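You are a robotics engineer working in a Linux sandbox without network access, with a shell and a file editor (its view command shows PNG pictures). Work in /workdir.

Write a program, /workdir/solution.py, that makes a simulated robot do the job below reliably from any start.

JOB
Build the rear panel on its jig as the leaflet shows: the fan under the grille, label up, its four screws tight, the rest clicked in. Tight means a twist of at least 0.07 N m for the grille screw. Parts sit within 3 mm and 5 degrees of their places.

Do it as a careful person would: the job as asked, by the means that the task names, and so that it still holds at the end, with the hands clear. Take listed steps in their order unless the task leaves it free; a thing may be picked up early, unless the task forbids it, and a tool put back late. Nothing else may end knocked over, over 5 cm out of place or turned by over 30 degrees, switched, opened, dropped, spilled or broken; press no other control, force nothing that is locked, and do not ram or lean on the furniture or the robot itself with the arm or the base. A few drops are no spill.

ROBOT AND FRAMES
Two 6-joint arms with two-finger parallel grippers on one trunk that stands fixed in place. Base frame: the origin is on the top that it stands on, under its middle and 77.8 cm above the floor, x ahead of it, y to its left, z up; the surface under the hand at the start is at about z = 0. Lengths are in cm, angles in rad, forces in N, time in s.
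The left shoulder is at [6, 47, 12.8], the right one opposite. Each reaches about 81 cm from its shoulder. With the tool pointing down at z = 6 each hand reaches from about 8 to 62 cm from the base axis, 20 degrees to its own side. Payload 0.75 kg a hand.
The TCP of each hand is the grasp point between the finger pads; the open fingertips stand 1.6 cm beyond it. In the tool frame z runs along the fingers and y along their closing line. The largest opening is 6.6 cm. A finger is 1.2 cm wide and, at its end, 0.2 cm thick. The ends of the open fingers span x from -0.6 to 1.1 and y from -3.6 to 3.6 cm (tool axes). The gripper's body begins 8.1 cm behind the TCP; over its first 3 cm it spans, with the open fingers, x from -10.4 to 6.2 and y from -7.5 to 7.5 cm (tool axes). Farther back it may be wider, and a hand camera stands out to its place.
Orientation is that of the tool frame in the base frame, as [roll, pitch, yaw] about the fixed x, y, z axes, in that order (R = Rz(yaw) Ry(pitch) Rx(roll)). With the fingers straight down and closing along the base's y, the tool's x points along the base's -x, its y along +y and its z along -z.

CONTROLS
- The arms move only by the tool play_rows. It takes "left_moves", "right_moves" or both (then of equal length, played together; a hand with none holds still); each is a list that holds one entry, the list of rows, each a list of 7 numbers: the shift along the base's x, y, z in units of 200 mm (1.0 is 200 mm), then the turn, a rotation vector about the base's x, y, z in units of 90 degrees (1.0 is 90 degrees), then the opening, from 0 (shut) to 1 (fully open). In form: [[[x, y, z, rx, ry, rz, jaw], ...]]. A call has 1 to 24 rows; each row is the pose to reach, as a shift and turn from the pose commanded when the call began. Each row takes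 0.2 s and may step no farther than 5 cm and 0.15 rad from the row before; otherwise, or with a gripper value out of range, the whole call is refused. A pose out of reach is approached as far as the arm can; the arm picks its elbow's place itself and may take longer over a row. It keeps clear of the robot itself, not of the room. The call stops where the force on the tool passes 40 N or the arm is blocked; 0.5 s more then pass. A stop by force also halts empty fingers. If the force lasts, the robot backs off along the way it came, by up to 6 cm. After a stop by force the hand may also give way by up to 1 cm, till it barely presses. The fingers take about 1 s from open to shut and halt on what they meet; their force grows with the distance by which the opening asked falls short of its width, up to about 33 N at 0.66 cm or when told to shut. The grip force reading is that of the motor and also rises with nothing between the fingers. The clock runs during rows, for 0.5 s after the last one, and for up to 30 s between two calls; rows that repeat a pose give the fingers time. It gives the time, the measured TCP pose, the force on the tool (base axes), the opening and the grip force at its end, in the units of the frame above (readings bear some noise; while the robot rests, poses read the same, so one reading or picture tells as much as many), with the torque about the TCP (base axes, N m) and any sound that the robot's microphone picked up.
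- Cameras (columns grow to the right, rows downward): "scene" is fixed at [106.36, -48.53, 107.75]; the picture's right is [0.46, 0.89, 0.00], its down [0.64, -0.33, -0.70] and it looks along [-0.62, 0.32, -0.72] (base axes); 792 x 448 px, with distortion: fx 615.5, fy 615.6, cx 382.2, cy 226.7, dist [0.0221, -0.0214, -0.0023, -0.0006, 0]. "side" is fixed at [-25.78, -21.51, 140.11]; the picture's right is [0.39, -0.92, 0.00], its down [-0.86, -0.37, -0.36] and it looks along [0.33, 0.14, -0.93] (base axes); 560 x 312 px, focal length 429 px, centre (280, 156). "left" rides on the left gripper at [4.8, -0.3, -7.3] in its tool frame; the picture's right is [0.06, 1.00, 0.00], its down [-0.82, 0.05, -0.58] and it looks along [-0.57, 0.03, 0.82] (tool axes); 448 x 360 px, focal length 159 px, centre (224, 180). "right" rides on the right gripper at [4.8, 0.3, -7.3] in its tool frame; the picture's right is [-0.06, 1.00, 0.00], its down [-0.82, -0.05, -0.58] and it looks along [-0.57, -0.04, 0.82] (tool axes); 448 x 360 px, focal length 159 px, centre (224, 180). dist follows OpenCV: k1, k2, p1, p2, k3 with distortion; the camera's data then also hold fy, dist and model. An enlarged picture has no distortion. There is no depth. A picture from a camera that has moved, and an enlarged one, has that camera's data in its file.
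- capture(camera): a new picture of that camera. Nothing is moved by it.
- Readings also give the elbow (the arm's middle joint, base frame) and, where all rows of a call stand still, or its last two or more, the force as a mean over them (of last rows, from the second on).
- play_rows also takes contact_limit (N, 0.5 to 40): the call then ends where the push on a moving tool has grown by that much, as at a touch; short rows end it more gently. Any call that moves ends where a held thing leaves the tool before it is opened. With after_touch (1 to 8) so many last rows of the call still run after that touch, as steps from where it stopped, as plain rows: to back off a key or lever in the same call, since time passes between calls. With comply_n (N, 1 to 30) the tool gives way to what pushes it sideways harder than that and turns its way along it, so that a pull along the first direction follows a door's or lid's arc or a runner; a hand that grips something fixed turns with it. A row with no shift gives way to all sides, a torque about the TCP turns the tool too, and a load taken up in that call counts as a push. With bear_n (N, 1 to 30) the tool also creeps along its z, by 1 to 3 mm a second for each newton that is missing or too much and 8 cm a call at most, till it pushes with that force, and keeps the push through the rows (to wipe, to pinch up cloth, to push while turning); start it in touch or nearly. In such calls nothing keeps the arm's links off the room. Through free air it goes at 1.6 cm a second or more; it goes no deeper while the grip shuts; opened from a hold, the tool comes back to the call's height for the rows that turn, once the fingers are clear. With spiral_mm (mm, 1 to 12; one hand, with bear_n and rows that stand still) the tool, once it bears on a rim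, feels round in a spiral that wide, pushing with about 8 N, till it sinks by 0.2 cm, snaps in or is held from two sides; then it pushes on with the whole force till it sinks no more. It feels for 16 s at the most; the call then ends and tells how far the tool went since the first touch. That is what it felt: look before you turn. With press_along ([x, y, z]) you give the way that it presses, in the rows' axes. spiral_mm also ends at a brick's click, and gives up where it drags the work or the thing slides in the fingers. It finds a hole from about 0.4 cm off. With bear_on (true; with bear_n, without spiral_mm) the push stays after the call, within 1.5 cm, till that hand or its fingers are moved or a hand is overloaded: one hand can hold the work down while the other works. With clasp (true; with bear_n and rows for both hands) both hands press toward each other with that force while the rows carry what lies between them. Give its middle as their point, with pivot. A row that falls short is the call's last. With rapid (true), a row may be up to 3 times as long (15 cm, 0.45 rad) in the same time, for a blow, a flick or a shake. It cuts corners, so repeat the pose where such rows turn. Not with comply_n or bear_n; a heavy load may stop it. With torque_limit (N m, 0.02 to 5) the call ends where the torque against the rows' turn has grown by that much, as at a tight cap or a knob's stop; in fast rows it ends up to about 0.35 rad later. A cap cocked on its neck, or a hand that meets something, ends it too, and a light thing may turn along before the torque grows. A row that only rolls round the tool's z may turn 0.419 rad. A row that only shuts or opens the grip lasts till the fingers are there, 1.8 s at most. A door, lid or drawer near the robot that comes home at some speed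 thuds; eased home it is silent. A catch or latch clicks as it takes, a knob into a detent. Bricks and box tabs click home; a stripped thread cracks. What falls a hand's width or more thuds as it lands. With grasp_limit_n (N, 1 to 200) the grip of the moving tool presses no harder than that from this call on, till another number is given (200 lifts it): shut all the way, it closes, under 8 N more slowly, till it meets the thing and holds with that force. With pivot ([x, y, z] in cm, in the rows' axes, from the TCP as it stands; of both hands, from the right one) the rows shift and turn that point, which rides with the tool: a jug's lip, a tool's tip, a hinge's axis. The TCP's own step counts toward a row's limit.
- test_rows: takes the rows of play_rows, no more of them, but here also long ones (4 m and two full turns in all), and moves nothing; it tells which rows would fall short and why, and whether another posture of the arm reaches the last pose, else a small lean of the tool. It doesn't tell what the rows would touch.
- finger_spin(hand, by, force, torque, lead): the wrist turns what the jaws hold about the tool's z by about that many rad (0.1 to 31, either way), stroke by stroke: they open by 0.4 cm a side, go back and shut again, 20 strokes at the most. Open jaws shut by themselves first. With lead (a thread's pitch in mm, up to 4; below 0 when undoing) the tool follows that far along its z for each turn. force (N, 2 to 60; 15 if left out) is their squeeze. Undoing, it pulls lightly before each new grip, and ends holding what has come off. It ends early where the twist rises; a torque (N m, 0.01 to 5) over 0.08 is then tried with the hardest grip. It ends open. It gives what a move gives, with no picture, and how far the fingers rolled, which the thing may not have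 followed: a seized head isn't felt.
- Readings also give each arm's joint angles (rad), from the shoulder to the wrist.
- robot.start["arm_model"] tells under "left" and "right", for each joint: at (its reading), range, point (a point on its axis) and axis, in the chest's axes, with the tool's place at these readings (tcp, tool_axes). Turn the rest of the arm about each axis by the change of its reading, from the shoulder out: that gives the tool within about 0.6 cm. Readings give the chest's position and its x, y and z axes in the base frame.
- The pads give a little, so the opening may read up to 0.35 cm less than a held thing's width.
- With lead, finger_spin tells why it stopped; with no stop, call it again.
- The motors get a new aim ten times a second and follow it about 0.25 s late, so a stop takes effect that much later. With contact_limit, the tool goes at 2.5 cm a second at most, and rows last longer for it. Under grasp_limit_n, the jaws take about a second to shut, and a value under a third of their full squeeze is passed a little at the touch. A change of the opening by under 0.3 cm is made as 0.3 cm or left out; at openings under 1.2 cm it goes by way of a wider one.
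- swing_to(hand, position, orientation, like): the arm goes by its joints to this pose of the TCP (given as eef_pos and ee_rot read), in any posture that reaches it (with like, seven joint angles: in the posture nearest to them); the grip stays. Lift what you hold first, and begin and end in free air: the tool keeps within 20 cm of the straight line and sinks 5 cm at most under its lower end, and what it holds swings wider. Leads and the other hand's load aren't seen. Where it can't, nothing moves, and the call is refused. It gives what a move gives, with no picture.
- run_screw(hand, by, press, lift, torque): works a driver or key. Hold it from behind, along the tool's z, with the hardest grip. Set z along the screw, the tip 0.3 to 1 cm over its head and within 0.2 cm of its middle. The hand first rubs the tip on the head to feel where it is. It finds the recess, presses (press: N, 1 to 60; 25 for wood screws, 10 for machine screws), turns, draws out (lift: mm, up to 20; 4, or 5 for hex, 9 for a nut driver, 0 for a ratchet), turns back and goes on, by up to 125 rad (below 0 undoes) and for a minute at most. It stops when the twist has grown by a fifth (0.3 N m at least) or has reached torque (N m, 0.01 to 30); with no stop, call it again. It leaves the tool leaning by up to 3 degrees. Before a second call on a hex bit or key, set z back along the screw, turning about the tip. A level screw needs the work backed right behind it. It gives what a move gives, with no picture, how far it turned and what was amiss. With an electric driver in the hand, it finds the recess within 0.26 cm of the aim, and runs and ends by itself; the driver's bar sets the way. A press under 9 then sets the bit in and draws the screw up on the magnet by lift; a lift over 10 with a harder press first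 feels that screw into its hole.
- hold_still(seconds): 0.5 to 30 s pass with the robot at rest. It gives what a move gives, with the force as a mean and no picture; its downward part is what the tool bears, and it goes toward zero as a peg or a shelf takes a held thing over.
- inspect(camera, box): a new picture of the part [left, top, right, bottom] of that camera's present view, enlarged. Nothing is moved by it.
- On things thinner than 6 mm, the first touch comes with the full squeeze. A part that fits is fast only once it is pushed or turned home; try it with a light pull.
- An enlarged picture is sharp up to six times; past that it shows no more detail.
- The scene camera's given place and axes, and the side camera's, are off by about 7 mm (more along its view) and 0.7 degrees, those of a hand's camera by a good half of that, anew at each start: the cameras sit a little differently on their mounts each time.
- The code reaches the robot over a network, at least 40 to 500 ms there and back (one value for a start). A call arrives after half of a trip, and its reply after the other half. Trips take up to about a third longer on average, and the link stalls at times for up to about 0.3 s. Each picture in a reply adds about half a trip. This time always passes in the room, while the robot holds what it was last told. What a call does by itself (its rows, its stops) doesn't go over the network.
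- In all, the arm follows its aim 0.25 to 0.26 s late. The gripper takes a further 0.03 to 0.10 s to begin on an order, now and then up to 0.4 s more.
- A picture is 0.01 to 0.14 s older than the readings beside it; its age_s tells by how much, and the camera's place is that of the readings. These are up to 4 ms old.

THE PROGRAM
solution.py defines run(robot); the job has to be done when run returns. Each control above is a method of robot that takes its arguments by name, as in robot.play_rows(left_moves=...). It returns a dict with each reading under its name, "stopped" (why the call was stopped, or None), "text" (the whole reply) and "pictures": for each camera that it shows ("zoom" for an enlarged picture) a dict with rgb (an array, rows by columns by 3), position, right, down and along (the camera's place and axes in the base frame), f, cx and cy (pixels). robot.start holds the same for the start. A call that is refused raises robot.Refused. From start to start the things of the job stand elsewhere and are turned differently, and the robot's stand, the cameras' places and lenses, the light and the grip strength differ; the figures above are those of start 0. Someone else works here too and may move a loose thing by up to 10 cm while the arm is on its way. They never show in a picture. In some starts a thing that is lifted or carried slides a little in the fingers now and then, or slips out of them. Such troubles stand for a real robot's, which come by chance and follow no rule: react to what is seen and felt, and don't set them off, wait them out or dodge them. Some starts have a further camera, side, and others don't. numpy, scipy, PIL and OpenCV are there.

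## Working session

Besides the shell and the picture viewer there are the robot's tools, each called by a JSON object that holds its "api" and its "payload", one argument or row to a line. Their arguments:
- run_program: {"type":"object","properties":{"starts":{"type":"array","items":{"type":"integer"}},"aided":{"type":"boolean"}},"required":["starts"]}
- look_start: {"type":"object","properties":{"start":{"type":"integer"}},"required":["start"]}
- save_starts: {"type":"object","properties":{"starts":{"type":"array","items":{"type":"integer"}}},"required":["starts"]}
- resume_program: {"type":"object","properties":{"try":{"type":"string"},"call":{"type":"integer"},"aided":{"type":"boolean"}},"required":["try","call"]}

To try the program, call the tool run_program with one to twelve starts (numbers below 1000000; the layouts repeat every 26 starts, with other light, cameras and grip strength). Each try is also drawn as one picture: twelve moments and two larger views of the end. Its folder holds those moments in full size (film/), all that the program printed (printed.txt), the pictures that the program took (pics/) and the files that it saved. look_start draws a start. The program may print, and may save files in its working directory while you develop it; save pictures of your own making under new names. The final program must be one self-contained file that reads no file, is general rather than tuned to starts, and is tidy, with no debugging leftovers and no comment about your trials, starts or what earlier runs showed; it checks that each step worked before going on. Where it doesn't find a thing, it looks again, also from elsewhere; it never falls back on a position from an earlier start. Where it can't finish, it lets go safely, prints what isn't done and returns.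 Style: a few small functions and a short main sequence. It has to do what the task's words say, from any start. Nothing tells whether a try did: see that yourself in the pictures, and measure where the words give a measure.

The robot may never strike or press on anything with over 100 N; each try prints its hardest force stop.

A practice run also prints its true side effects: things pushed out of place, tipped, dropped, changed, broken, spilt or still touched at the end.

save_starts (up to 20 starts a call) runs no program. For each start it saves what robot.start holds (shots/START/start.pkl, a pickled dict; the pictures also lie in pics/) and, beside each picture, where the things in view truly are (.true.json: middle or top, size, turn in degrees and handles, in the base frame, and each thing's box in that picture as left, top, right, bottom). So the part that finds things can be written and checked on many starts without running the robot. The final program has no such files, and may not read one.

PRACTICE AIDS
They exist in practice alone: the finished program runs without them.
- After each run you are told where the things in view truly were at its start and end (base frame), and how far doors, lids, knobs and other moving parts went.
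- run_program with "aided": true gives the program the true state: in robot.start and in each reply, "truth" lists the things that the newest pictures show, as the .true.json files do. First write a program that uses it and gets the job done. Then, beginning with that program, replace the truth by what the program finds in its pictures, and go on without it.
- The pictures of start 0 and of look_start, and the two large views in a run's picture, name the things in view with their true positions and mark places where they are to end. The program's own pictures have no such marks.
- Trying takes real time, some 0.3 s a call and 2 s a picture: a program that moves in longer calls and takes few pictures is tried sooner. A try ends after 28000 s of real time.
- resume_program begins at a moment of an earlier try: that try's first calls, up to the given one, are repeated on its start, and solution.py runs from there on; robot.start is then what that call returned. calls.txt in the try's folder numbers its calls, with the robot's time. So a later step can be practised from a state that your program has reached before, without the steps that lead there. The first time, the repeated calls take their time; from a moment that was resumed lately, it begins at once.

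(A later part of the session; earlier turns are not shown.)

```bash
cd /workdir; cat src/c_models.py src/d_arm.py
```

```text
# ---------------------------------------------------------------- the things of the job

TIP = np.array([0.35, 0, 1.64])                      # middle of the fingertips' end, in the tool frame
OPEN = 6.6
FAN_X, PANEL_LEVEL, SHEET = -8, 3.5, 0.2
SCREW_HOLES = [(FAN_X + a, b) for a, b in ((-2.5, -2.5), (2.5, 2.5), (-2.5, 2.5), (2.5, -2.5))]
SLOT_XS = 8.9 + 2.032 * np.arange(4)


def corner_guides(x, half_x, half_y, leg_x, leg_y, straight, top, chamfer):
    profile = (0, 1), (0.5, 1), (0, straight), (chamfer, top), (0.5, top)
    for a, b in product((-1, 1), repeat=2):
        yield np.array([(x + a * (half_x + t), b * (half_y + s), z) for t, z in profile for s in (-leg_y, 0.5)])
        yield np.array([(x + a * (half_x + s), b * (half_y + t), z) for t, z in profile for s in (-leg_x, 0)])


def finger_section(opening, back):
    """The corners of one finger, so far behind its end."""
    return np.array([(x, opening / 2 + y, TIP[2] - back) for x in (-0.14 - 0.363 * back, 0.85 + 0.197 * back)
                     for y in (0.1 * back, min(0.155 + 0.465 * back, 2.9))])


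def fingers(opening, *backs):
    finger = np.vstack([finger_section(opening, back) for back in backs])
    return Shape([finger, finger * (1, -1, 1)])


def blank(length, width, plug_length, plug_width, rib_length, rib_width):
    return Shape([plug(plug_length, plug_width, 0, 0.58, 0.12), box(length, width, 0.58, 0.69),
                  box(rib_length, rib_width, 0.69, 1.7)])


def paddle(*profile):
    return np.array([(x, y, z) for x, top in profile for y in (-0.55, 0.55) for z in (1.6, top)])


JIG = Shape([box(36.4, 12.8, 0, 1),
             *(box(1.4, 1.2, 1, PANEL_LEVEL, x, y) for x in (-15.8, -3, 7, 15.8) for y in (-4.4, 4.4)),
             *corner_guides(FAN_X, 3.03, 3.03, 1.1, 1.1, 1.8, 2.2, 0.25),
             *corner_guides(0, 16.53, 5.03, 1.8, 1.3, 3.9, 4.4, 0.35)])
PANEL = Shape([box(33, 0.15, 0, 1.6, 0, y) for y in (-4.925, 4.925)], sheet=box(33, 9.7, 0, SHEET), holes=[
    rect(1.96, 1.34, SHEET, -14, 2.1), rect(2.75, 2, SHEET, -14, -2), rect(10, 3, SHEET, 2.2, -2.1),
    *(ring(0.55, SHEET, x, y) for x, y in SCREW_HOLES), *(ring(1.62, SHEET, x, 2.4) for x in (0, 4.4)),
    *(rect(1.15, 7.05, SHEET, x) for x in SLOT_XS)])
FAN = Shape([rounded(6, 6, 0.3, 0, 0.35), rounded(6, 6, 0.3, 2.15, 2.5), lathe((5.95, 0.35), (5.95, 2.15)),
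             *(lathe((0.8, 0.35), (0.8, 2.15)) + (x - FAN_X, y, 0) for x, y in SCREW_HOLES)],
            [rect(1.82, 1.82, 2.52), ring(5.68, 2.5, corners=32), *(ring(0.41, 2.5, x - FAN_X, y) for x, y in SCREW_HOLES)])
SCREW = Shape([lathe((0.3, 0), (0.5, 0.12), (0.5, 0.85)), lathe((0.9, 0.85), (0.9, 1.19), (0.55, 1.4))])
ROCKER = Shape([plug(1.9, 1.28, 0, 1.3, 0.15), box(2.19, 1.55, 1.3, 1.6),
                paddle((-0.85, 1.8), (0, 1.89)), paddle((0, 1.89), (0.85, 2.15))])
INLET = Shape([plug(2.7, 1.95, 0, 1.8, 0.18), rounded(3.1, 2.4, 0.2, 1.8, 2.5)],
              [np.c_[[-1.2, 1.2, 1.2, 0.7, -0.7, -1.2], [-0.8, -0.8, 0.3, 0.8, 0.8, 0.3], [2.5] * 6]])
GROMMET = Shape([lathe((1.3, 0), (1.59, 0.19), (1.59, 0.7)), lathe((2.3, 0.7), (2.3, 1.3), (2.02, 1.42))])
PORT_BLANK = blank(10.6, 3.6, 9.94, 2.93, 4.4, 0.56)
SLOT_BLANK = blank(7.82, 1.71, 6.98, 1.09, 3.6, 0.47)


# ---------------------------------------------------------------- the room and the arms

class Thing:
    def __init__(self, shape, T):
        self.shape, self.T = shape, T


def clearance(spheres, things):
    """The least gap between each set of spheres (..., n, 4) and the bench or the things."""
    centres, radii = spheres[..., :3], spheres[..., 3]
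    gaps = centres[..., 2] - radii
    for thing in things:
        local = apply(inv(thing.T), centres)
        low, high = thing.shape.points.min(0), thing.shape.points.max(0)
        near = np.maximum(low - local, local - high).max(-1) - radii < np.minimum(gaps, 3)
        gaps[near] = np.minimum(gaps[near], thing.shape.distance(local[near]) - radii[near])
    return gaps.min(-1)


def hand_spheres(opening, spare):
    """Spheres that cover the hand, its bulky parts with some room to spare."""
    sections = [finger_section(opening, back) for back in (0, 0.35, 0.8, 1.4, 2.2, 3.2)]
    finger = np.vstack([*sections, *((s[:2] + s[2:]) / 2 for s in sections)])
    side = np.vstack([np.c_[finger, np.zeros(len(finger))],
                      *((x, opening / 2 + 1.6, z, 1.5 + spare / 2) for x in (-1.3, 1) for z in (-3.6, -6.2)),
                      *((x, y, z, radius + spare) for x, y, z, radius in (
                          (0, 5.2, -10.3, 3), (0, 2, -10.3, 3), (-7.6, 1.3, -11.5, 3), (4.8, 0.3, -8, 1.6)))])
    return np.vstack([side, side * (1, -1, 1, 1), (0, 0, -15, 3.5 + spare), (0, 0, -20, 4 + spare)])


class Arm:
    """One arm. Poses given to it are true ones; it allows for its calibration and its joints' friction."""

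    def __init__(self, robot, side, things):
        self.robot, self.side, self.sign, self.things = robot, side, 1 if side == 'right' else -1, things
        self.errors = np.zeros(14)                   # joint zeros, sag of shoulder and elbow, camera mount
        self.lag = np.array([[-2, -32, -11, -3, -4, -3], [2, -2, 1, 3, 4, 3]]) / 1000   # going down, going up
        self.read(robot.start)
        self.aim, self.jaw, self.load, self.held = forward(self.q, self.sign)[0], OPEN, None, None
        self.mount = inv(self.aim) @ camera_pose(robot.start['pictures'][side])

    def read(self, reply):
        turn = Rotation.from_euler('xyz', reply[self.side + '_ee_rot']).as_rotvec()
        self.q = inverse(pose(reply[self.side + '_eef_pos'], turn), self.sign)
        self.opening, self.said = reply[self.side + '_gripper_width'], reply['text']

    def bend(self, q, errors):
        fore = np.sin(q[..., 1] + q[..., 2])
        loads = np.stack([np.sin(q[..., 1] + 0.2) + 0.7 * fore - 1, fore - 0.8], -1)
        return errors[:6] + (loads * errors[6:8]) @ np.eye(6)[1:3]

    def tool(self, q=None, errors=None):
        q, errors = self.q if q is None else q, self.errors if errors is None else errors
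        return forward(q + self.bend(q, errors), self.sign)[0]

    def camera(self, q, errors):
        return self.tool(q, errors) @ nudge(self.mount, errors[8:])

    def joints(self, T):
        q = inverse(T, self.sign)
        return q - self.bend(q, self.errors)

    def gaps(self, q, opening, spare, skip=()):
        """The clearance of hand, forearm and load in each posture; -1 where it is out of reach."""
        reachable = ((q > JOINT_LOW) & (q < JOINT_HIGH)).all(-1)
        gaps, q = np.full(reachable.shape, -1.0), q[reachable]
        T, elbow, wrist = forward(q + self.bend(q, self.errors), self.sign)
        hand = hand_spheres(opening, spare)
        if self.load and self.load not in skip:
            hand = np.vstack([hand, np.insert(apply(self.held, self.load.kind.skin), 3, 0, 1)])
        centres = [hand[:, :3] @ T[:, :3, :3].transpose(0, 2, 1) + T[:, None, :3, 3],
                   wrist[:, None] + np.linspace(0.2, 1, 5)[:, None] * (elbow - wrist)[:, None]]
        radii = np.r_[hand[:, 3], [3.5 + spare] * 5]
        spheres = np.insert(np.concatenate(centres, 1), 3, radii, 2)
        gaps[reachable] = clearance(spheres, [t for t in self.things if t is not self.load and t not in skip])
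        return gaps

    def steps(self, path, pace=1.0):
        """The path through these postures, cut into rows."""
        rows = []
        for a, b in zip(path, path[1:]):
            poses = forward(np.linspace(a, b, 9), self.sign)[0]
            size = max(max(norm(d[:3]) / 3.8, norm(d[3:]) / 0.11) for d in map(between, poses, poses[1:]))
            rows += list(np.linspace(a, b, 2 + int(8 * size / pace))[1:])
        return np.array(rows)

    def play(self, aims, **options):
        """Sends joint aims as rows. False where the arm did not go as told."""
        for first in range(0, len(aims), 24):
            poses = forward(np.array(aims[first:first + 24]), self.sign)[0]
            rows = [[*(between(self.aim, T) / np.repeat([20, np.pi / 2], 3)).tolist(), self.jaw / OPEN] for T in poses]
            reply = self.robot.play_rows(**{self.side + '_moves': [rows]}, **options)
            self.read(reply)
            self.aim = poses[-1]
            astray = norm(between(self.aim, forward(self.q, self.sign)[0]) * np.repeat([1, 25], 3)) > 4.5
            if reply['stopped'] or astray or 'out of reach' in self.said or 'bear_n' in options:
                self.rebase()
                return False
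        return True

    def rebase(self):
        self.aim = forward(self.q + self.lag.mean(0), self.sign)[0]

    def resync(self):
        """In free air: makes the robot's commanded pose the one that is reckoned with here."""
        orientation = Rotation.from_matrix(self.aim[:3, :3]).as_euler('xyz').tolist()
        try:
            self.read(self.robot.swing_to(hand=self.side, position=self.aim[:3, 3].tolist(), orientation=orientation))
        except self.robot.Refused:
            self.rebase()

    def follow(self, path, pace=1.0, learn=True, **options):
        """Goes through the postures, each joint led by its lag, and learns the lags from where it ends."""
        rows = self.steps([self.q, *path], pace)
        moves = np.diff(rows, axis=0, prepend=[self.q])
        ways = np.sign(moves) * (abs(moves) > 3e-4)
        aims = rows + self.lag.mean(0) + ways * np.diff(self.lag, axis=0) / 2
        first = inverse(self.aim, self.sign)
        aims = self.steps([first, (first + aims[0]) / 2, *aims, aims[-1]], 1.25)
        far = abs(rows[-1] - self.q).max() > 0.15
        done = self.play(aims, **options)
        if done and learn:
            used = np.array([ways[-1] < 0, ways[-1] > 0])
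            self.lag += np.clip(rows[-1] - self.q, -0.015, 0.015) * (0.45 * used + (0.3 if far else 0.15) * used[::-1])
        return done

    def slide(self, T, pace=0.5, **options):
        """Moves the tool in a straight line."""
        now = self.tool()
        step = between(now, T)
        shares = np.linspace(0, 1, 2 + int(norm(step[:3]) / 1.8))[1:]
        return self.follow(self.joints(np.array([nudge(now, step * share) for share in shares])), pace, **options)

    def settle(self, T, tolerance=0.05, point=TIP):
        """Corrects till that point of the tool is where T has it, stirring as few joints as will do."""
        weights = np.repeat([1, 6], 3)
        for _ in range(12):
            now, *stirred = self.tool(self.q + 1e-3 * np.eye(7, 6, -1)) @ pose(point)
            miss = between(now, T @ pose(point)) * weights
            if norm(miss[:3]) < tolerance and norm(miss[3:]) < 0.08:
                break
            slopes = 1e3 * np.array([between(now, other) * weights for other in stirred]).T
            choices = [slopes * used for used in product((0, 1), repeat=6) if any(used)]
            best = min(choices, key=lambda J: norm(J @ np.linalg.pinv(J) @ miss - miss) ** 2 + norm(0.0012 * J) ** 2)
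            self.follow([self.q + np.linalg.pinv(best) @ miss])

    def route(self, goal):
        """Postures by which the arm gets to goal, keeping clear of everything."""
        ends = np.array([self.q, goal])
        need = min(1.5, self.gaps(np.clip(ends, JOINT_LOW + 1e-3, JOINT_HIGH - 1e-3), self.jaw, 0.5).min() - 0.1)
        chance = np.random.default_rng(0)
        for attempt in range(400):
            if attempt < 8:
                vias = self.joints(np.array([raised(self.tool(q), 2.5 * attempt) for q in ends]))
            else:
                vias = ends + chance.normal(size=(2, 6)) * (0.2, 0.25, 0.3, 0.3, 0.3, 0.5) - (0, 0.25, 0, 0, 0, 0)
            path = [*vias, goal] if attempt else [goal]
            rows = self.steps([self.q, *path], 0.5)
            if self.gaps(rows[min(1, len(rows) - 1):], self.jaw, 0.5).min() >= need:
                return path
        raise Trouble('no clear way for the %s arm' % self.side)

    def travel(self, T):
        for _ in range(3):
            if self.follow(self.route(self.joints(T)), 0.7 if self.load else 1.0):
                return
        raise Trouble('the %s arm cannot get there' % self.side)

    def grip(self, opening, **options):
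        self.jaw = min(opening, OPEN)
        self.play([self.q + self.lag.mean(0)] * 3, **options)

    def look(self, point=None, size=None):
        """A view from the hand camera; with a point, enlarged to show so many cm round it."""
        if point is None:
            picture = self.robot.capture(camera=self.side)['pictures'][self.side]
        else:
            local = apply(inv(self.camera(self.q, self.errors)), point)
            half = np.array([224, 180]) * np.clip(size / 2 * 159 / 180 / local[2], 1 / 6, 1)
            middle = np.clip(local[:2] / local[2] * 159 + (224, 180), half, (448, 360) - half)
            frame = np.r_[middle - half, middle + half].round().astype(int).tolist()
            picture = self.robot.inspect(camera=self.side, box=frame)['pictures']['zoom']
        self.q = inverse(camera_pose(picture) @ inv(self.mount), self.sign)
        return View(picture, self.camera(self.q, self.errors), [(fingers(self.opening, 0, 5.9, 9), self.tool())])


def camera_pose(picture):
    axes = np.array([picture['right'], picture['down'], picture['along']]).T
    return pose(picture['position'], Rotation.from_matrix(axes).as_rotvec())


def sight(point, bearing, slant, distance):
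    """The tool pose from which the camera sees a point just clear of the fingertips.

    The line of sight has that bearing and slants so many degrees from the vertical.
    """
    line = pose(point) @ spin(Z, bearing) @ spin(Y, -slant) @ pose(distance * Z)
    return line @ spin(Y, 15) @ DOWN @ pose((-4.8, 0, 7.3))


def view_from(arm, poses, point=None, size=None, costs=0):
    """Looks at a point from the handiest of these poses; None if none is free."""
    q = arm.joints(np.array(poses))
    costs = np.where(arm.gaps(q, OPEN, 0.5) > 1.5, costs + 0.3 * abs(q - arm.q).max(1), np.inf)
    for best in np.argsort(costs)[:3]:
        try:
            if np.isfinite(costs[best]):
                arm.travel(poses[best])
                return arm.look(point, size)
        except Trouble:
            continue
    return None


def park(arm):
    arm.jaw = arm.jaw if arm.load else OPEN
    arm.travel(pose((28, -47 * arm.sign, 28)) @ DOWN)
```

```bash
cd /workdir; cat src/e_calib.py src/f_room.py src/g_kinds.py src/h_find.py src/j_handle.py
```

```text
# ---------------------------------------------------------------- calibration on the jig

ERROR_SPREAD = np.r_[[0.04] * 6, 0.008, 0.008, [0.3] * 3, [0.008] * 3]
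LOOSE = np.array([3, 3, 3, 0.1, 0.1, 0.1])


def level(T, z):
    """T laid flat at height z."""
    return pose((*T[:2, 3], z)) @ spin(Z, heading(T[:3, 0]))


def all_pixels(view):
    return np.moveaxis(np.indices(view.rgb.shape[:2])[::-1], 0, -1)


def largest_patch(mask):
    _, labels, stats, _ = cv2.connectedComponentsWithStats(mask.astype(np.uint8))
    return labels == 1 + np.argmax(np.r_[stats[1:, cv2.CC_STAT_AREA], 0])


def rectangle_poses(points):
    """Both poses that lay the x axis along a cloud of points on the bench."""
    middle, (length, width), angle = cv2.minAreaRect(points[:, :2].astype(np.float32))
    return [pose((*middle, 0)) @ spin(Z, angle + 90 * (length < width) + flip) for flip in (0, 180)]


def jig_guesses(view):
    red, green, blue = np.moveaxis(view.smooth, -1, 0)
    ground = view.on_level(all_pixels(view), 1)
    mask = (blue - red > 0.42 * blue) & (blue > green + 8) & (abs(ground[..., :2] - (24, 0)) < (18, 36)).all(-1)
    plate = largest_patch(cv2.erode(mask.astype(np.uint8), np.ones((3, 3))))
    poses = rectangle_poses(ground[plate]) if plate.sum() > 500 else []
    return [T @ pose(shift * X) for T in poses for shift in (-2.5, 0, 2.5)]


def note(arm, view, fit, blur, of_jig):
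    """One sighting of the jig or the fingers, with the matrix that weighs its misfit."""
    spread = inv(fit.weight + 1e-6 * np.eye(6)) + np.diag(blur * np.repeat([1, 0.05], 3)) ** 2
    return arm, arm.q, view.T, fit.T, np.linalg.cholesky(inv(spread)).T, of_jig


def solve_errors(arms, jig, notes):
    """The arms' errors and the jig's pose that explain all sightings best."""
    flat = level(jig.T, 0)

    def misfit(x):
        errors, T = dict(zip(arms, x[3:].reshape(2, -1))), nudge(flat, np.r_[x[:2], 0, 0, 0, x[2]])
        rows = [weigh @ between(seen, camera @ inv(arm.camera(q, errors[arm])) @ (T if of_jig else arm.tool(q, errors[arm])))
                for arm, q, camera, seen, weigh, of_jig in notes]
        return np.r_[np.concatenate(rows), x[3:] / np.tile(ERROR_SPREAD, 2)]

    x = least_squares(misfit, np.r_[0, 0, 0, arms[0].errors, arms[1].errors], loss='soft_l1', f_scale=2, x_scale='jac').x
    jig.T, arms[0].errors, arms[1].errors = nudge(flat, np.r_[x[:2], 0, 0, 0, x[2]]), x[3:17], x[17:]


def sight_jig(view, jig):
    """The jig in this view: near where it is expected, else wherever it is blue."""
    best = None
    for guess in ([] if jig.T is None else [jig.T]) + jig_guesses(view):
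        fit = Fit(view, JIG, guess, LOOSE, (14, 10, 7, 5, 4, 3, 2))
        best = fit if fit.share > (best.share if best else 0.66) else best
        if best and guess is jig.T:
            break
    return best


def varied_views(arm, jig, count):
    """Free poses that look at the jig, as unlike each other as may be, in a short round."""
    poses = np.array([sight(jig.T[:3, 3] + (0, along, 1), bearing, slant, distance) for along, bearing, slant, distance
                      in product((-9, -3, 3, 9), range(0, 360, 15), (5, 25, 45), (18, 24))])
    poses = poses[arm.gaps(arm.joints(poses), OPEN, 0.5) > 2]
    q, chosen, tour = arm.joints(poses) * (3, 3, 2, 2, 2, 1), [0], [arm.q * (3, 3, 2, 2, 2, 1)]
    while len(chosen) < min(count, len(q)):
        chosen.append(norm(q[:, None] - q[chosen], axis=2).min(1).argmax())
    while chosen and len(q):
        nearest = chosen.pop(norm(q[chosen] - tour[-1], axis=1).argmin())
        tour.append(q[nearest])
        yield poses[nearest]


def calibrate(arms, things):
    """Finds the jig, and from views of it where hands and cameras truly are."""
    jig, notes = Thing(JIG, None), []

    def take(arm, poses):
        view = view_from(arm, poses)
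        fit = view and sight_jig(view, jig)
        if fit:
            notes.append(note(arm, view, fit, 0.02, True))
            jig.T = fit.T if jig.T is None else jig.T
            solve_errors(arms, jig, notes)
        return bool(fit)

    for arm in arms:
        starts = [sight((x, -y * arm.sign, 1), 0, 15, 31) for x, y in ((23, 10), (20, 4), (27, 14), (17, 14))]
        if not any(take(arm, [T]) for T in starts) or sum(take(arm, [T]) for T in varied_views(arm, jig, 10)) < 5:
            raise Trouble('the %s camera does not find the jig' % arm.side)
        notes += finger_notes(arm)
        solve_errors(arms, jig, notes)
        park(arm)
    things.append(jig)
    return jig


def finger_notes(arm):
    notes = []
    for opening in (2.5, OPEN):
        arm.grip(opening)
        view = arm.look(apply(arm.tool(), TIP - Z), opening + 1.5)
        view.blockers = [(fingers(arm.opening, 3.3, 5.9), arm.tool())]
        fit = Fit(view, fingers(arm.opening, 0, 3.5), arm.tool(), [0.2] * 3 + [0.01] * 3, (12, 8, 5, 3, 2))
        if fit.share > 0.4:
            notes.append(note(arm, view, fit, 0.03, False))
    return notes


# ---------------------------------------------------------------- the workstation

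def robot_things():
    """The camera post and the arms' feet."""
    foot = Shape([lathe((21, 0), (21, 2)), lathe((12.5, 0), (19.4, 9), (19.4, 17)), box(16, 10, 0, 7, -11)])
    return [Thing(Shape([lathe((12.5, 0), (12.5, 6.5)), lathe((8, 0), (8, 130))]), pose()),
            *(Thing(foot, pose((6, y, 0))) for y in (-47, 47))]


def unknown_things():
    """Where tall things may stand, till the cameras have seen them."""
    return [Thing(Shape([box(40, 90, 0, 28, 66, -5)]), pose()), Thing(Shape([box(14, 36, 0, 24, 35, -30)]), pose()),
            Thing(Shape([box(90, 140, 0, 5, 30, 0)]), pose())]


def wake(robot, things):
    """Both arms rise, draw back and park."""
    arms = [Arm(robot, side, things) for side in ('left', 'right')]
    for arm in arms:
        arm.follow([arm.q - (0, 0.35, 0, 0, 0, 0)])
    for arm in arms:
        park(arm)
        arm.resync()
    return arms


# ---------------------------------------------------------------- how the parts are held

PADS = list(product((0, -0.2, 0.2), (0.65, 0.45, 0.27)))   # where a part may sit on the pads: across, behind the end
UPRIGHT, ROUND = np.eye(4), range(0, 360, 20)


class Kind:
    """A sort of part.

    It is so wide at its pinches (point, bearing of the fingers' breadth), looks the same when turned
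    by its twins, and lies on the bench in one of its rests. grips are tool poses in its frame.
    """

    def __init__(self, name, shape, width, pinches, twins=(0, 180), rests=(UPRIGHT,), leans=range(-40, 41, 10)):
        self.name, self.shape, self.width = name, shape, width
        self.core = [solid * (0.82, 0.82, 1) for solid in shape.solids] if shape is SCREW else shape.solids
        self.twins = np.array([spin(Z, angle) for angle in twins])
        self.rests = [pose(-apply(T, shape.middle) * (1, 1, 0) - apply(T, shape.points)[:, 2].min() * Z) @ T for T in rests]
        low, high = shape.points.min(0), shape.points.max(0)
        grid = np.array(list(product(*(np.linspace(a, b, 2 + int((b - a) / 2.5)) for a, b in zip(low, high)))))
        self.skin = grid if len(grid) > 8 else shape.points[ConvexHull(shape.points).vertices]
        tips = fingers(width + 0.1, 0, 0.5, 1).points
        choices = [(pose(point) @ spin(Z, bearing) @ spin(Y, lean) @ spin(Z, flip) @ DOWN @ pose((across, 0, behind) - TIP),
                    2 * abs(across) - 3 * behind)
                   for (point, bearing), flip, lean, (across, behind) in product(pinches, (0, 180), leans, PADS)]
        self.grips, self.costs = map(np.array, zip(*(c for c in choices if shape.distance(apply(c[0], tips)).min() > 0.03)))


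TUMBLING = range(-90, 91, 6)
FANS = Kind('fan', FAN, 6, [((0, 0, 1.9), 0), ((0, 0, 1.9), 90)], (0,))
PANELS = Kind('panel', PANEL, 0.15, [((0, y, 0.95), 0) for y in (-4.925, 4.925)], (0,))
SCREWS = Kind('screw', SCREW, 0.9, [((0, 0, 1.02), 0)], ROUND, [spin(Y, 75), spin(Y, 180)], range(-150, 151, 6))
ROCKERS = Kind('rocker', ROCKER, 2.19, [((0, 0, 1.45), 90)], (0,), [UPRIGHT, spin(X, 82), spin(X, -82)], TUMBLING)
INLETS = Kind('inlet', INLET, 2.4, [((0, 0, 2.3), 0)], (0,))
GROMMETS = Kind('grommet', GROMMET, 2.3, [((0, 0, 1.05), 0)], ROUND)
PORT_BLANKS = Kind('port blank', PORT_BLANK, 0.56, [((0, 0, 1.4), 0)])
SLOT_BLANKS = Kind('slot blank', SLOT_BLANK, 0.47, [((0, 0, 1.4), 0)])
KINDS = FANS, PANELS, SCREWS, ROCKERS, INLETS, GROMMETS, PORT_BLANKS, SLOT_BLANKS


class Part(Thing):
    def __init__(self, kind, T):
        super().__init__(kind.shape, T)
        self.kind, self.home = kind, False

    def middle(self):
        return apply(self.T, self.shape.middle)


# ---------------------------------------------------------------- finding the parts

ON_BENCH = (0.2, 0.2, 0.08, 0.01, 0.01, 0.07)        # how far a guess at a lying part may be off


def centre(mask):
    moments = cv2.moments(mask, True)
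    return np.array([moments['m10'], moments['m01']]) / max(moments['m00'], 1)


def overlap(view, patch, free, kind, T):
    """How well the part's silhouette covers the patch, once it is shifted on its level onto it."""
    height = apply(T, kind.shape.middle)[2]
    for _ in range(3):
        drawn = view.silhouette(kind.core, T) & free
        shift = np.diff(view.on_level([centre(drawn), centre(patch)], height), axis=0)[0]
        T = pose(shift * drawn.any()) @ T
    return cv2.countNonZero(drawn & patch) / max(cv2.countNonZero(drawn | patch), 1), T


def identify(view, patch, free, kinds, ground):
    """The kind and pose that explain a patch best, and how sure that is."""
    spot, guesses = pose((*view.on_level(centre(patch), ground + 0.8)[:2], ground)), []
    for kind in kinds:
        for rest in kind.rests:
            if 0.4 < (view.silhouette(kind.core, spot @ rest) & free).sum() / patch.sum() < 2.5:
                guesses += [(*overlap(view, patch, free, kind, spot @ spin(Z, yaw) @ rest), kind) for yaw in range(0, 360, 10)]
    guesses.sort(key=lambda guess: -guess[0])
    results, tried = [(0, None, None)], []
    for cover, T, kind in guesses:
        if cover > max(guesses[0][0] - 0.15, 0.5) and len(tried) < 10 and all(k is not kind or norm(between(T, t)[3:]) > 0.6 for k, t in tried):
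            tried.append((kind, T))
            if kind is SCREWS:
                cover, T = max((overlap(view, patch, free, kind, nudge(T, np.r_[[0] * 5, a])) for a in np.linspace(-0.1, 0.1, 7)), key=lambda m: m[0])
                results.append((cover, kind, T, cover, 0))
            else:
                fit = seek(view, kind.shape, T, ON_BENCH)
                cover = overlap(view, patch, free, kind, fit.T)[0]
                results.append(((cover + fit.share) / 2, kind, fit.T, cover, fit.share))
    return sorted(results, key=lambda result: -result[0])


# ---------------------------------------------------------------- picking and carrying

HOVER = 3.0


def tilt(T):
    """Degrees by which a tool leans from straight down."""
    return np.degrees(np.arccos(np.clip(-T[..., 2, 2], -1, 1)))


def gape(kind):
    return min(kind.width + 1.1, OPEN)


def hold_costs(arm, part, T, tilt_cost, usable=slice(None)):
    """For each grip: how awkward it is on the part at T, and the twin of T that suits it best."""
    kind, costs = part.kind, np.full((len(part.kind.twins), len(part.kind.grips)), np.inf)
    costs[:, usable] = 0
    tools = T @ kind.twins[:, None] @ kind.grips
    live = (costs == 0) & (tilt(tools) < 60)
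    for poses in (raised(tools, HOVER), tools @ pose(-HOVER * Z), tools):
        q = arm.joints(poses[live])
        gaps = arm.gaps(q, gape(kind), 0.3, [part])
        live[live], q = gaps > 0.04, q[gaps > 0.04]
    costs[:] = np.inf
    costs[live] = tilt(tools[live]) * tilt_cost + 3 * np.maximum(abs(q[:, 2] - 1.7) - 0.8, 0) + 0.1 * abs(q[:, 5])
    return costs.min(0), T @ kind.twins[costs.argmin(0)]


def best_move(arms, part, start, goal, tilt_cost):
    """The cheapest way to take the part from one pose to another: cost, arm, grip, both poses."""
    moves = []
    for arm in arms:
        taking, starts = hold_costs(arm, part, start, 0.03)
        leaving, goals = hold_costs(arm, part, goal, tilt_cost, np.isfinite(taking))
        best = np.argmin(taking + leaving + part.kind.costs)
        moves.append((taking[best] + leaving[best] + part.kind.costs[best], arm, part.kind.grips[best], starts[best], goals[best]))
    return min(moves, key=lambda move: move[0])


def free_spots(part, things):
    """Places on the bench with room for the part, those that both arms reach first."""
    spots = np.array([(x, y, 0.0) for x in range(8, 48, 3) for y in range(-30, 31, 3)])
    others = [t for t in things if t is not part]
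    room = np.min([t.shape.distance(apply(inv(t.T), spots + 0.4 * Z)) for t in others], 0) - part.shape.radius
    far = np.hypot(spots[:, 0] - 6, abs(spots[:, 1]) + 47)
    order = np.argsort(far - 4 * np.minimum(room, 4))
    return spots[order][room[order] > 1.5]


def plan(arms, part, goal):
    """The next move toward the goal: straight there, or to a spot from which that is easier."""
    direct = best_move(arms, part, part.T, goal, 0.12)
    best, total = direct, direct[0] - 6
    if total > -6:
        onward = {}
        for spot, rest, yaw in product(free_spots(part, arms[0].things)[:12:3], part.kind.rests, range(0, 360, 30)):
            stage = pose(spot) @ spin(Z, yaw) @ rest
            first = best_move(arms, part, part.T, stage, 0.03)
            cost = first[0] + best_move(arms, part, stage, goal, 0.12)[0] if np.isfinite(first[0]) else np.inf
            best, total = (first, cost) if cost < total else (best, total)
    if not np.isfinite(best[0]):
        raise Trouble('no way to move the ' + part.kind.name)
    return (*best[1:], best is direct)


def watch(arm, part, size=None):
    """An enlarged view of the part, with what may stand in front of it."""
    view = arm.look(part.middle(), size or 2 * part.shape.radius + 1.5)
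    view.blockers += [(t.shape, t.T) for t in arm.things if t is not part and norm(t.T[:2, 3] - part.T[:2, 3]) < 22]
    return view


def refit(arm, part):
    fit = seek(watch(arm, part), part.shape, part.T, (0.3, 0.3, 0.08, 0.01, 0.01, 0.08))
    part.T = fit.T
    return fit.share


def gauge(arm):
    """Measures how the load sits in the fingers."""
    part = arm.load
    part.T = arm.tool() @ arm.held
    view = watch(arm, part)
    fit = seek(view, part.shape, arm.tool() @ arm.held, (0.15, 0.08, 0.1, 0.04, 0.08, 0.04), arm.tool() @ pose(TIP - 0.5 * Z))
    part.T, arm.held = fit.T, inv(arm.tool()) @ fit.T
    return fit.share


def pick(arm, part, grip):
    arm.jaw = gape(part.kind)
    arm.travel(part.T @ grip @ pose(-HOVER * Z))
    refit(arm, part)
    arm.settle(part.T @ grip @ pose(-1.8 * Z), 0.1)
    arm.slide(part.T @ grip, 0.2, learn=False)
    dlog('down', deg(between(part.T @ grip @ pose(TIP), arm.tool() @ pose(TIP))))
    arm.settle(part.T @ grip, 0.08)
    arm.grip(0)
    arm.load, arm.held = part, inv(arm.tool()) @ part.T
    arm.slide(raised(arm.tool(), HOVER))
    gauge(arm)


def hold_at(arm, T, tolerance=0.05):
    arm.settle(T @ inv(arm.held), tolerance, arm.held[:3, 3])


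def let_go(arm):
    part = arm.load
    part.T = arm.tool() @ arm.held
    arm.grip(gape(part.kind))
    arm.load = None
    arm.slide(arm.tool() @ pose(-HOVER * Z))
```

```bash
cd /workdir; cat w/harness.py exp/e6.py exp/e3.py build.sh; cat w/sv.py w/dbg.py
```

```text
# ================================================================ DEV HARNESS (not in the final file)
import pickle, time, os, traceback
from PIL import Image
np.set_printoptions(precision=2, suppress=True, linewidth=200)
DEV = dict(n=0, calls=0, log=open('dev.txt', 'w'), truth={}, views=[], fits=[], t0=time.time())
def dlog(*a): print('[%d]' % DEV['calls'], *a, file=DEV['log'], flush=True)
def say(*a): print('[%d]' % DEV['calls'], *a); dlog(*a)
def extra(text): return ' | '.join(t for t in text.split('\n') if not t.startswith(('left_', 'right_', 'chest', 'time', 'pictures')) and 'joints allow' not in t)
class Spy:
    def __init__(s, robot): s.r = robot; s.start = robot.start; s.Refused = robot.Refused; s.take(robot.start)
    def take(s, r):
        if r.get('truth') is not None: DEV['truth'] = r['truth']
    def __getattr__(s, name):
        def call(**k):
            DEV['calls'] += 1
            r = getattr(s.r, name)(**k); s.take(r); DEV['last'] = r
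            if name not in ('capture', 'inspect', 'test_rows'):
                side = k.get('hand') or ('left' if 'left_moves' in k else 'right')
                dlog(name, side, {a: (len(b[0]) if a.endswith('moves') else np.round(b, 2).tolist() if not isinstance(b, str) else b) for a, b in k.items()}, 't', r.get('time'), r[side + '_eef_pos'], 'F', r[side + '_ft_force'], 'w', r[side + '_gripper_width'], r[side + '_grasp_force'], r['stopped'] or '', extra(r['text']))
            elif name == 'test_rows': dlog(name, extra(r['text']))
            return r
        return call
def draw(view, items, tag, k=1):
    im = cv2.resize((255 * (view.rgb / 255.) ** .75).astype(np.uint8), None, fx=k, fy=k)
    for (sh, T), col in zip(items, [(255, 0, 0), (255, 255, 0), (0, 255, 255)] * 20):
        P, _ = sh.visible_edges(view, T, 3); uv = ((view.project(apply(T, P)) + .5) * k).astype(int); im[uv[:, 1], uv[:, 0]] = col
    im = np.ascontiguousarray(im[::-1, ::-1]); cv2.putText(im, '%d %s' % (DEV['calls'], tag), (2, 12), 0, .45, (255, 255, 0), 1)
    os.makedirs('dbg', exist_ok=True); DEV['n'] += 1
    Image.fromarray(im).save('dbg/%04d_%03d_%s.jpg' % (DEV['calls'], DEV['n'] % 1000, tag.split()[0]), quality=92)
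def shape_name(sh): return next((k.lower() for k, v in globals().items() if v is sh and k.isupper()), 'x')
_seek = seek
def seek(view, shape, guess, *a, **k):
    f = _seek(view, shape, guess, *a, **k); d = between(guess, f.T); d[3:] *= 57.3
    dlog('fit', shape_name(shape), 'share %.2f' % f.share, 'moved', d, 'at', f.T[:3, 3])
    DEV['fits'].append(dict(view=len(DEV['views']) - 1, shape=shape_name(shape), guess=guess, args=a, T=f.T, share=f.share, blockers=[(shape_name(s), T) for s, T in view.blockers]))
    draw(view, [(shape, f.T)], '%s %.2f' % (shape_name(shape), f.share))
    return f
_look = Arm.look
def _look2(s, *a, **k):
    v = _look(s, *a, **k)
    DEV['views'].append(dict(call=DEV['calls'], side=s.side, rgb=v.rgb, f=v.f, cx=v.centre[0] + .5, cy=v.centre[1] + .5, T=v.T, tool=s.tool(), w=s.opening, q=s.q, tag=DEV.get('tag'), truth=DEV['truth']))
    return v
Arm.look = _look2
BY_NAME = {k.name: k for k in KINDS}
def save(tag, arms, things, **more):
    st = dict(call=DEV['calls'], more=more, arms=[{k: (things.index(v) if k == 'load' and v else v) for k, v in vars(a).items() if k not in ('robot', 'things')} for a in arms],
              things=[{**vars(t), 'kind': t.kind.name, 'shape': None} if isinstance(t, Part) else {**vars(t), 'shape': 'JIG' if t.shape is JIG else t.shape.solids} for t in things])
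    pickle.dump(st, open('ck_%s.pkl' % tag, 'wb')); print('checkpoint', tag, DEV['calls'])
def restore(robot, run, tag):
    import glob
    st = pickle.load(open(glob.glob('/workdir/runs/%s_*/ck_%s.pkl' % (run, tag))[0], 'rb')); DEV['calls'] = st['call']; things = []; arms = []
    for d in st['things']:
        t = Part(BY_NAME[d['kind']], None) if 'kind' in d else Thing(JIG if isinstance(d['shape'], str) else Shape(d['shape']), None)
        vars(t).update({k: v for k, v in d.items() if k not in ('kind', 'shape')}); things.append(t)
    for d in st['arms']:
        a = Arm.__new__(Arm); vars(a).update(d, robot=robot, things=things); a.load = None if d['load'] is None else things[d['load']]; arms.append(a)
    return arms, things, next(t for t in things if t.shape is JIG)
NAMES = {'exhaust fan': 'fan', 'rear panel': 'panel', 'grille screw': 'screw', 'power inlet': 'inlet', 'snap-in rocker': 'rocker', 'grommet': 'grommet', 'port blank': 'port blank', 'slot blank': 'slot blank'}
def true_part(t):
    k = BY_NAME[NAMES[t['name']]]; R = spin(Z, t['yaw'] + 90 * (k is SLOT_BLANKS)) @ spin(X if k is ROCKERS else Y, t['tilt'])
    return Part(k, pose(t['centre']) @ R @ pose(-k.shape.middle))
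def truth(name): return [(t['centre'], t['yaw'], t['tilt']) for t in DEV['truth'] if name in t['name'] and 'yaw' in t]
def snap(arm, tag, point=None, size=8):
    v = arm.look(apply(arm.tool(), TIP) if point is None else point, size); draw(v, [], tag); return v
def deg(d): return np.r_[d[:3], np.degrees(d[3:])]
def run(robot):
    try: experiment(Spy(robot))
    except Exception: print(traceback.format_exc()[-1200:])
    finally:
        pickle.dump(DEV['views'], open('views.pkl', 'wb')); pickle.dump(DEV['fits'], open('fits.pkl', 'wb')); print('real %.0f s, %d calls' % (time.time() - DEV['t0'], DEV['calls']))
SPOTS = [(x, y) for y in (52, 32, 12, -8, -28, -44) for x in (4, 22, 40, 56) if min(np.hypot(x - 6, abs(y) - 47), 99) > 12 and not (x > 50 and y < 20)]
def experiment(robot):
    unknown = unknown_things(); things = robot_things() + unknown
    arms = wake(robot, things)
    DEV['tag'] = 'cal'
    jig = calibrate(arms, things)
    say('jig', jig.T[:3, 3], heading(jig.T[:3, 0]))
    for a in arms: dlog(a.side, np.degrees(a.errors[:8]), a.errors[8:11], np.degrees(a.errors[11:]), (a.lag * 1000).round().tolist())
    save('cal', arms, things); T = []; count = {}
    for arm in arms:
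        for p in sorted([p for p in SPOTS if p[1] * arm.sign < 0], key=lambda p: -arm.sign * heading(np.subtract(p, (-10, -30 * arm.sign)))):
            DEV['tag'] = 'survey'
            opts = list(product(range(0, 360, 30), (0, 15, 30, 45)))
            v = view_from(arm, [sight((*p, 0), b, s, 32) for b, s in opts], None, costs=np.array(opts)[:, 1] / 10)
            if v is None: say('no view', p); continue
            DEV['tag'] = 'zoom'
            for t in list(DEV['truth']):
                if t['name'] not in NAMES or 'yaw' not in t: continue
                c = np.array(t['centre']); key = str(c)
                if v.sees(c[None])[0] and norm(c - v.T[:3, 3]) < 42 and count.get(key, 0) < 2 and 'panel' not in t['name']:
                    count[key] = count.get(key, 0) + 1; arm.look(c, max(t['size']) * 1.2 + 3); DEV['views'][-1]['about'] = t
        park(arm)
    save('end', arms, things)
def experiment(robot):
    arms, things, jig = restore(robot, '015', 'a'); L, R = arms
    for t in things[4:]: t.T = pose((.68, .15, 0)) @ t.T
    of = lambda k: [t for t in things if getattr(t, 'kind', None) is k]
    for a in arms: a.lag = np.array([[-2, -32, -11, -3, -4, -3], [2, -2, 1, 3, 4, 3]]) / 1000
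    fan, = of(FANS); goal = jig.T @ pose((FAN_X, 0, 1))
    t = time.time(); arm, grip, start, target, final = plan(arms, fan, goal); say(arm.side, final, tilt(start @ grip), tilt(target @ grip), time.time() - t)
    fan.T = start; pick(arm, fan, grip); say('held', deg(between(inv(grip), arm.held)), arm.opening)
    arm.travel(raised(target, 2.5) @ inv(arm.held)); gauge(arm); hold_at(arm, raised(target, 1.5))
    arm.slide(target @ inv(arm.held), .2, learn=False); say('down', deg(between(target, arm.tool() @ arm.held)))
    for d in (.3, .6):
        arm.play([arm.joints(raised(target, -d) @ inv(arm.held)) + arm.lag.mean(0)] * 4); say(d, deg(between(target, arm.tool() @ arm.held)), DEV['last'][arm.side + '_ft_force'])
    let_go(arm); refit(arm, fan); say('fan', deg(between(target, fan.T)), truth('fan')); park(arm)
    save('b', arms, things)
    screw = next(s for s in of(SCREWS) if s.T[2, 3] > .8 and s.T[2, 2] > 0)
    t = time.time(); stage = pose((13, -8, 0)) @ spin(Z, 0) @ SCREWS.rests[0]
    moves = [best_move(arms, screw, screw.T, pose((13, -8, 0)) @ spin(Z, a) @ SCREWS.rests[0], .03) for a in range(0, 360, 90)]
    cost, arm, grip, start, target = min(moves, key=lambda m: m[0]); say(arm.side, cost, tilt(start @ grip), time.time() - t)
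    screw.T = start; arm.jaw = gape(SCREWS)
    arm.travel(screw.T @ grip @ pose(-HOVER * Z)); v = watch(arm, screw); draw(v, [(SCREW, screw.T)], 'screw')
    arm.slide(screw.T @ grip @ pose(-0.8 * Z)); arm.settle(screw.T @ grip, 0.05); v = watch(arm, screw); draw(v, [(SCREW, screw.T)], 'screw')
    arm.grip(0); v = watch(arm, screw); draw(v, [(SCREW, screw.T)], 'screw'); say(arm.opening)
    arm.load, arm.held = screw, inv(arm.tool()) @ screw.T
    arm.slide(raised(arm.tool(), HOVER)); gauge(arm)
    arm.travel(raised(target, 2) @ inv(arm.held)); gauge(arm); arm.slide(raised(target, .1) @ inv(arm.held)); let_go(arm); v = watch(arm, screw); draw(v, [(SCREW, screw.T)], 'screw'); say(truth('screw'))
    park(arm); save('c', arms, things)
    panel, = of(PANELS); goal = jig.T @ pose((0, 0, PANEL_LEVEL))
    arm, grip, start, target, final = plan(arms, panel, goal); say(arm.side, final, tilt(start @ grip), tilt(target @ grip), grip[:3, 3])
    arm.jaw = gape(PANELS); arm.travel(panel.T @ grip @ pose(-8 * Z)); refit(arm, panel)
    pick(arm, panel, grip); say('held', deg(between(inv(grip), arm.held)), arm.opening, truth('panel'), DEV['last'][arm.side + '_ft_force'])
    arm.travel(raised(target, 3) @ inv(arm.held)); gauge(arm); say('held', deg(between(inv(grip), arm.held)), truth('panel'))
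    save('d', arms, things)
#!/bin/bash
# build.sh [experiment.py]: with an experiment adds the dev harness; without makes the final file
cd /workdir
if [ -n "$1" ]; then cat src/[a-z]_*.py w/harness.py $1 > solution.py; else cat src/[a-z]_*.py > solution.py; fi
python -m py_compile solution.py && wc -l solution.py
import os,json,glob,sys;os.chdir('/tmp')
exec(open('/workdir/solution.py').read())
seek=_seek;np.set_printoptions(precision=2,suppress=True,linewidth=200)
def show(im,f='/workdir/w/m.png'): Image.fromarray(im).save(f)
def tile(ims,cols):
    H=max(i.shape[0] for i in ims);W=max(i.shape[1] for i in ims);o=np.zeros((H*((len(ims)+cols-1)//cols),W*cols,3),np.uint8)
    for k,i in enumerate(ims):o[k//cols*H:k//cols*H+i.shape[0],k%cols*W:k%cols*W+i.shape[1]]=i
    return o
def overlay(v,items,k=1,px=3,gamma=.75,crop=None):
    im=cv2.resize((255*(v.rgb/255.)**gamma).astype(np.uint8),None,fx=k,fy=k,interpolation=cv2.INTER_CUBIC);U=[]
    for (sh,T),col in zip(items,[(255,0,0),(255,255,0),(0,0,255),(255,0,255)]*9):
        P,_=sh.visible_edges(v,T,px);uv=((v.project(apply(T,P))+0.5)*k).astype(int);im[uv[:,1],uv[:,0]]=col;U.append(uv)
    if crop and len(U[0]):
        c=np.clip((U[0].min(0)+U[0].max(0))//2-crop//2,0,np.array(im.shape[1::-1])-crop);im=im[c[1]:c[1]+crop,c[0]:c[0]+crop]
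    return np.ascontiguousarray(im[::-1,::-1])
def views(run): return pickle.load(open(glob.glob(f'/workdir/runs/{run}/views.pkl' if 'start' in run else f'/workdir/runs/{run}_*/views.pkl')[0],'rb'))
def mk(v): return View(v,v['T'],[(fingers(v['w'],0,5.9,9),v['tool'])])
import sys,glob; sys.path.insert(0,'/workdir/w')
from PIL import Image
import numpy as np, cv2
run,cols=sys.argv[1],int(sys.argv[2]); k=float(sys.argv[3]); pat=sys.argv[4] if len(sys.argv)>4 else ''
lo,hi=(int(sys.argv[5]),int(sys.argv[6])) if len(sys.argv)>6 else (0,1e9)
import re
F=[f for f in sorted(glob.glob(f'/workdir/runs/{run}_*/dbg/*.jpg')) if re.search(pat,f.split('/')[-1]) and lo<=int(f.split('/')[-1][:4])<=hi]
ims=[cv2.resize(np.array(Image.open(f)),None,fx=k,fy=k,interpolation=cv2.INTER_AREA) for f in F[:48]]
H=max(i.shape[0] for i in ims);W=max(i.shape[1] for i in ims);o=np.zeros((H*((len(ims)+cols-1)//cols),W*cols,3),np.uint8)
for j,i in enumerate(ims):o[j//cols*H:j//cols*H+i.shape[0],j%cols*W:j%cols*W+i.shape[1]]=i
Image.fromarray(o).save('/workdir/w/m.png');print(len(F))
```

View /workdir/start0/pics/000_scene.png

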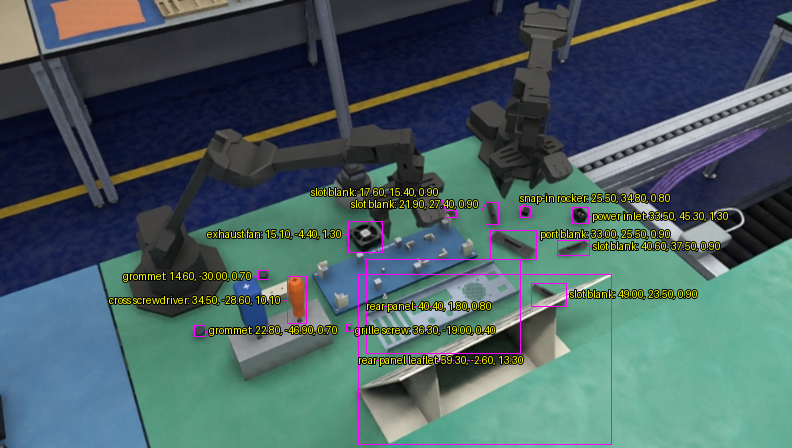

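```bash
cd /workdir; tail -30 runs/019_start0/dev.txt | cut -c1-260; cat runs/019_start0/printed.txt; grep -n "start 0" -A22 w/sum.txt | head -40; ls runs/019_start0
```

```text
[211] play_rows right {'right_moves': 3} t 385.6 [27.03, -6.31, 3.02] F [-0.8, -1.2, -4.2] w 2.01 0.0  
[213] play_rows right {'right_moves': 3} t 387.6 [27.04, -6.22, 3.12] F [-1.4, -4.3, 0.8] w 0.78 33.1  
[214] 0.78
[215] play_rows right {'right_moves': 4} t 389.8 [27.16, -6.08, 5.77] F [0.0, 1.4, -5.4] w 0.78 32.6  
[216] fit screw share 0.60 moved [0.02 0.06 0.1  3.21 4.68 1.77] at [26.97 -5.09  3.97]
[217] play_rows right {'right_moves': 18} t 394.9 [13.22, -8.32, 4.48] F [0.8, 1.4, 4.5] w 0.78 32.7  
[218] fit screw share 0.62 moved [  0.02   0.07  -0.19 -10.2    0.06  -0.77] at [13.28 -7.09  2.33]
[219] play_rows right {'right_moves': 6} t 397.6 [13.17, -8.86, 2.35] F [1.3, 9.1, -2.0] w 0.78 33.2  
[220] play_rows right {'right_moves': 3} t 399.1 [13.17, -8.86, 2.36] F [-0.6, 2.3, -2.2] w 1.98 0.0  
[221] play_rows right {'right_moves': 4} t 400.8 [13.16, -9.05, 5.38] F [-0.5, -0.1, -5.8] w 1.98 0.0  
[222] [([12.6, -8.2, 0.4], -49.0, 75), ([36.3, -19.0, 0.4], 0.0, 75), ([34.5, -28.6, 10.1], -90.0, 1)]
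[223] play_rows right {'right_moves': 24} t 407.0 [26.77, -46.84, 28.45] F [6.9, -0.1, 5.0] w 6.59 0.1  
[223] left True 0.0 0.0 [ 0.35 -4.92  1.94]
[224] play_rows left {'left_moves': 20} t 412.0 [35.44, 2.23, 9.69] F [-6.9, 11.5, -1.1] w 1.25 0.0  
[225] fit panel share 0.93 moved [ 0.05  0.   -0.02 -0.3  -0.52 -0.34] at [41.13  1.95 -0.02]
[226] play_rows left {'left_moves': 4} t 414.4 [35.64, 2.04, 4.68] F [2.2, -2.6, 2.6] w 1.25 0.0  
[227] fit panel share 0.29 moved [ 1.04 -0.22 -0.02  0.31  0.22  8.53] at [42.17  1.73 -0.03]
[228] play_rows left {'left_moves': 4} t 416.8 [36.76, 1.26, 3.66] F [-9.4, 11.7, -0.8] w 1.25 0.1  
[229] play_rows left {'left_moves': 3} t 418.2 [36.88, 1.04, 4.09] F [-6.6, 9.4, -1.9] w 1.25 0.2  
[230] play_rows left {'left_moves': 3} t 419.7 [36.84, 1.14, 3.87] F [1.8, -3.8, 1.6] w 1.25 0.0  
[231] play_rows left {'left_moves': 3} t 421.1 [36.72, 1.31, 3.54] F [4.7, -7.3, 2.0] w 1.25 0.0  
[232] play_rows left {'left_moves': 3} t 422.6 [36.81, 1.15, 3.97] F [-6.6, 9.5, -2.4] w 1.25 0.1  
[233] play_rows left {'left_moves': 3} t 424.1 [36.83, 1.12, 3.96] F [2.3, -3.9, 1.0] w 1.25 0.0  
[234] play_rows left {'left_moves': 3} t 425.5 [36.78, 1.12, 3.78] F [4.6, -5.8, 1.5] w 1.25 0.0  
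[235] play_rows left {'left_moves': 6} t 427.6 [36.85, 1.19, 2.05] F [0.9, -1.7, 3.3] w 1.25 0.0  
[235] down [ 0.05  0.    0.07 -0.09 -0.02 -0.02]
[236] play_rows left {'left_moves': 3} t 429.1 [36.79, 1.13, 1.97] F [-4.4, 5.7, -0.5] w 1.25 0.1  
[237] play_rows left {'left_moves': 3} t 430.6 [36.77, 1.14, 1.86] F [-2.7, 4.0, -1.0] w 0.0 25.6  
[238] play_rows left {'left_moves': 4} t 432.2 [36.65, 1.33, 3.99] F [0.0, 0.6, -5.6] w 0.0 26.1  
[239] fit panel share 0.42 moved [-0.2   0.14 -0.28  4.81  3.14  0.49] at [41.88  2.07  1.79]
[172] left True 0.0 0.0 0.4177985191345215
[186] held [-0.06 -0.01 -0.    0.25 -0.41 -0.12] 5.91
[195] down [ 0.   -0.01  0.07 -0.05  0.12  0.21]
[196] 0.3 [-0.01 -0.02  0.04 -0.04  0.17  0.03] [2.2, -2.1, 0.5]
[197] 0.6 [ 0.   -0.06  0.02 -0.21  0.16 -0.08] [0.2, 1.4, 2.3]
[200] fan [ 0.03 -0.05  0.02 -0.09  0.11 -0.12] [([25.8, 6.0, 2.3], -90.0, 0)]
checkpoint b 201
[201] right -0.47000853229645473 2.9999999999999227 11.942272663116455
[214] 0.78
[222] [([12.6, -8.2, 0.4], -49.0, 75), ([36.3, -19.0, 0.4], 0.0, 75), ([34.5, -28.6, 10.1], -90.0, 1)]
checkpoint c 223
[223] left True 0.0 0.0 [ 0.35 -4.92  1.94]
Traceback (most recent call last):
  File "solution.py", line 940, in run
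    try: experiment(Spy(robot))
         ~~~~~~~~~~^^^^^^^^^^^^
  File "solution.py", line 973, in experiment
    pick(arm, panel, grip); say('held', deg(between(inv(grip), arm.held)), arm.opening, truth('panel'), DEV['last'][arm.side + '_ft_force'])
                                                                                                        ~~~~~~~~~~~^^^^^^^^^^^^^^^^^^^^^^^^
KeyError: 'left_ft_force'

real 53 s, 239 calls
calls.txt
ck_b.pkl
ck_c.pkl
dbg
dev.txt
film
film.png
fits.pkl
pics
printed.txt
solution.py
views.pkl
```

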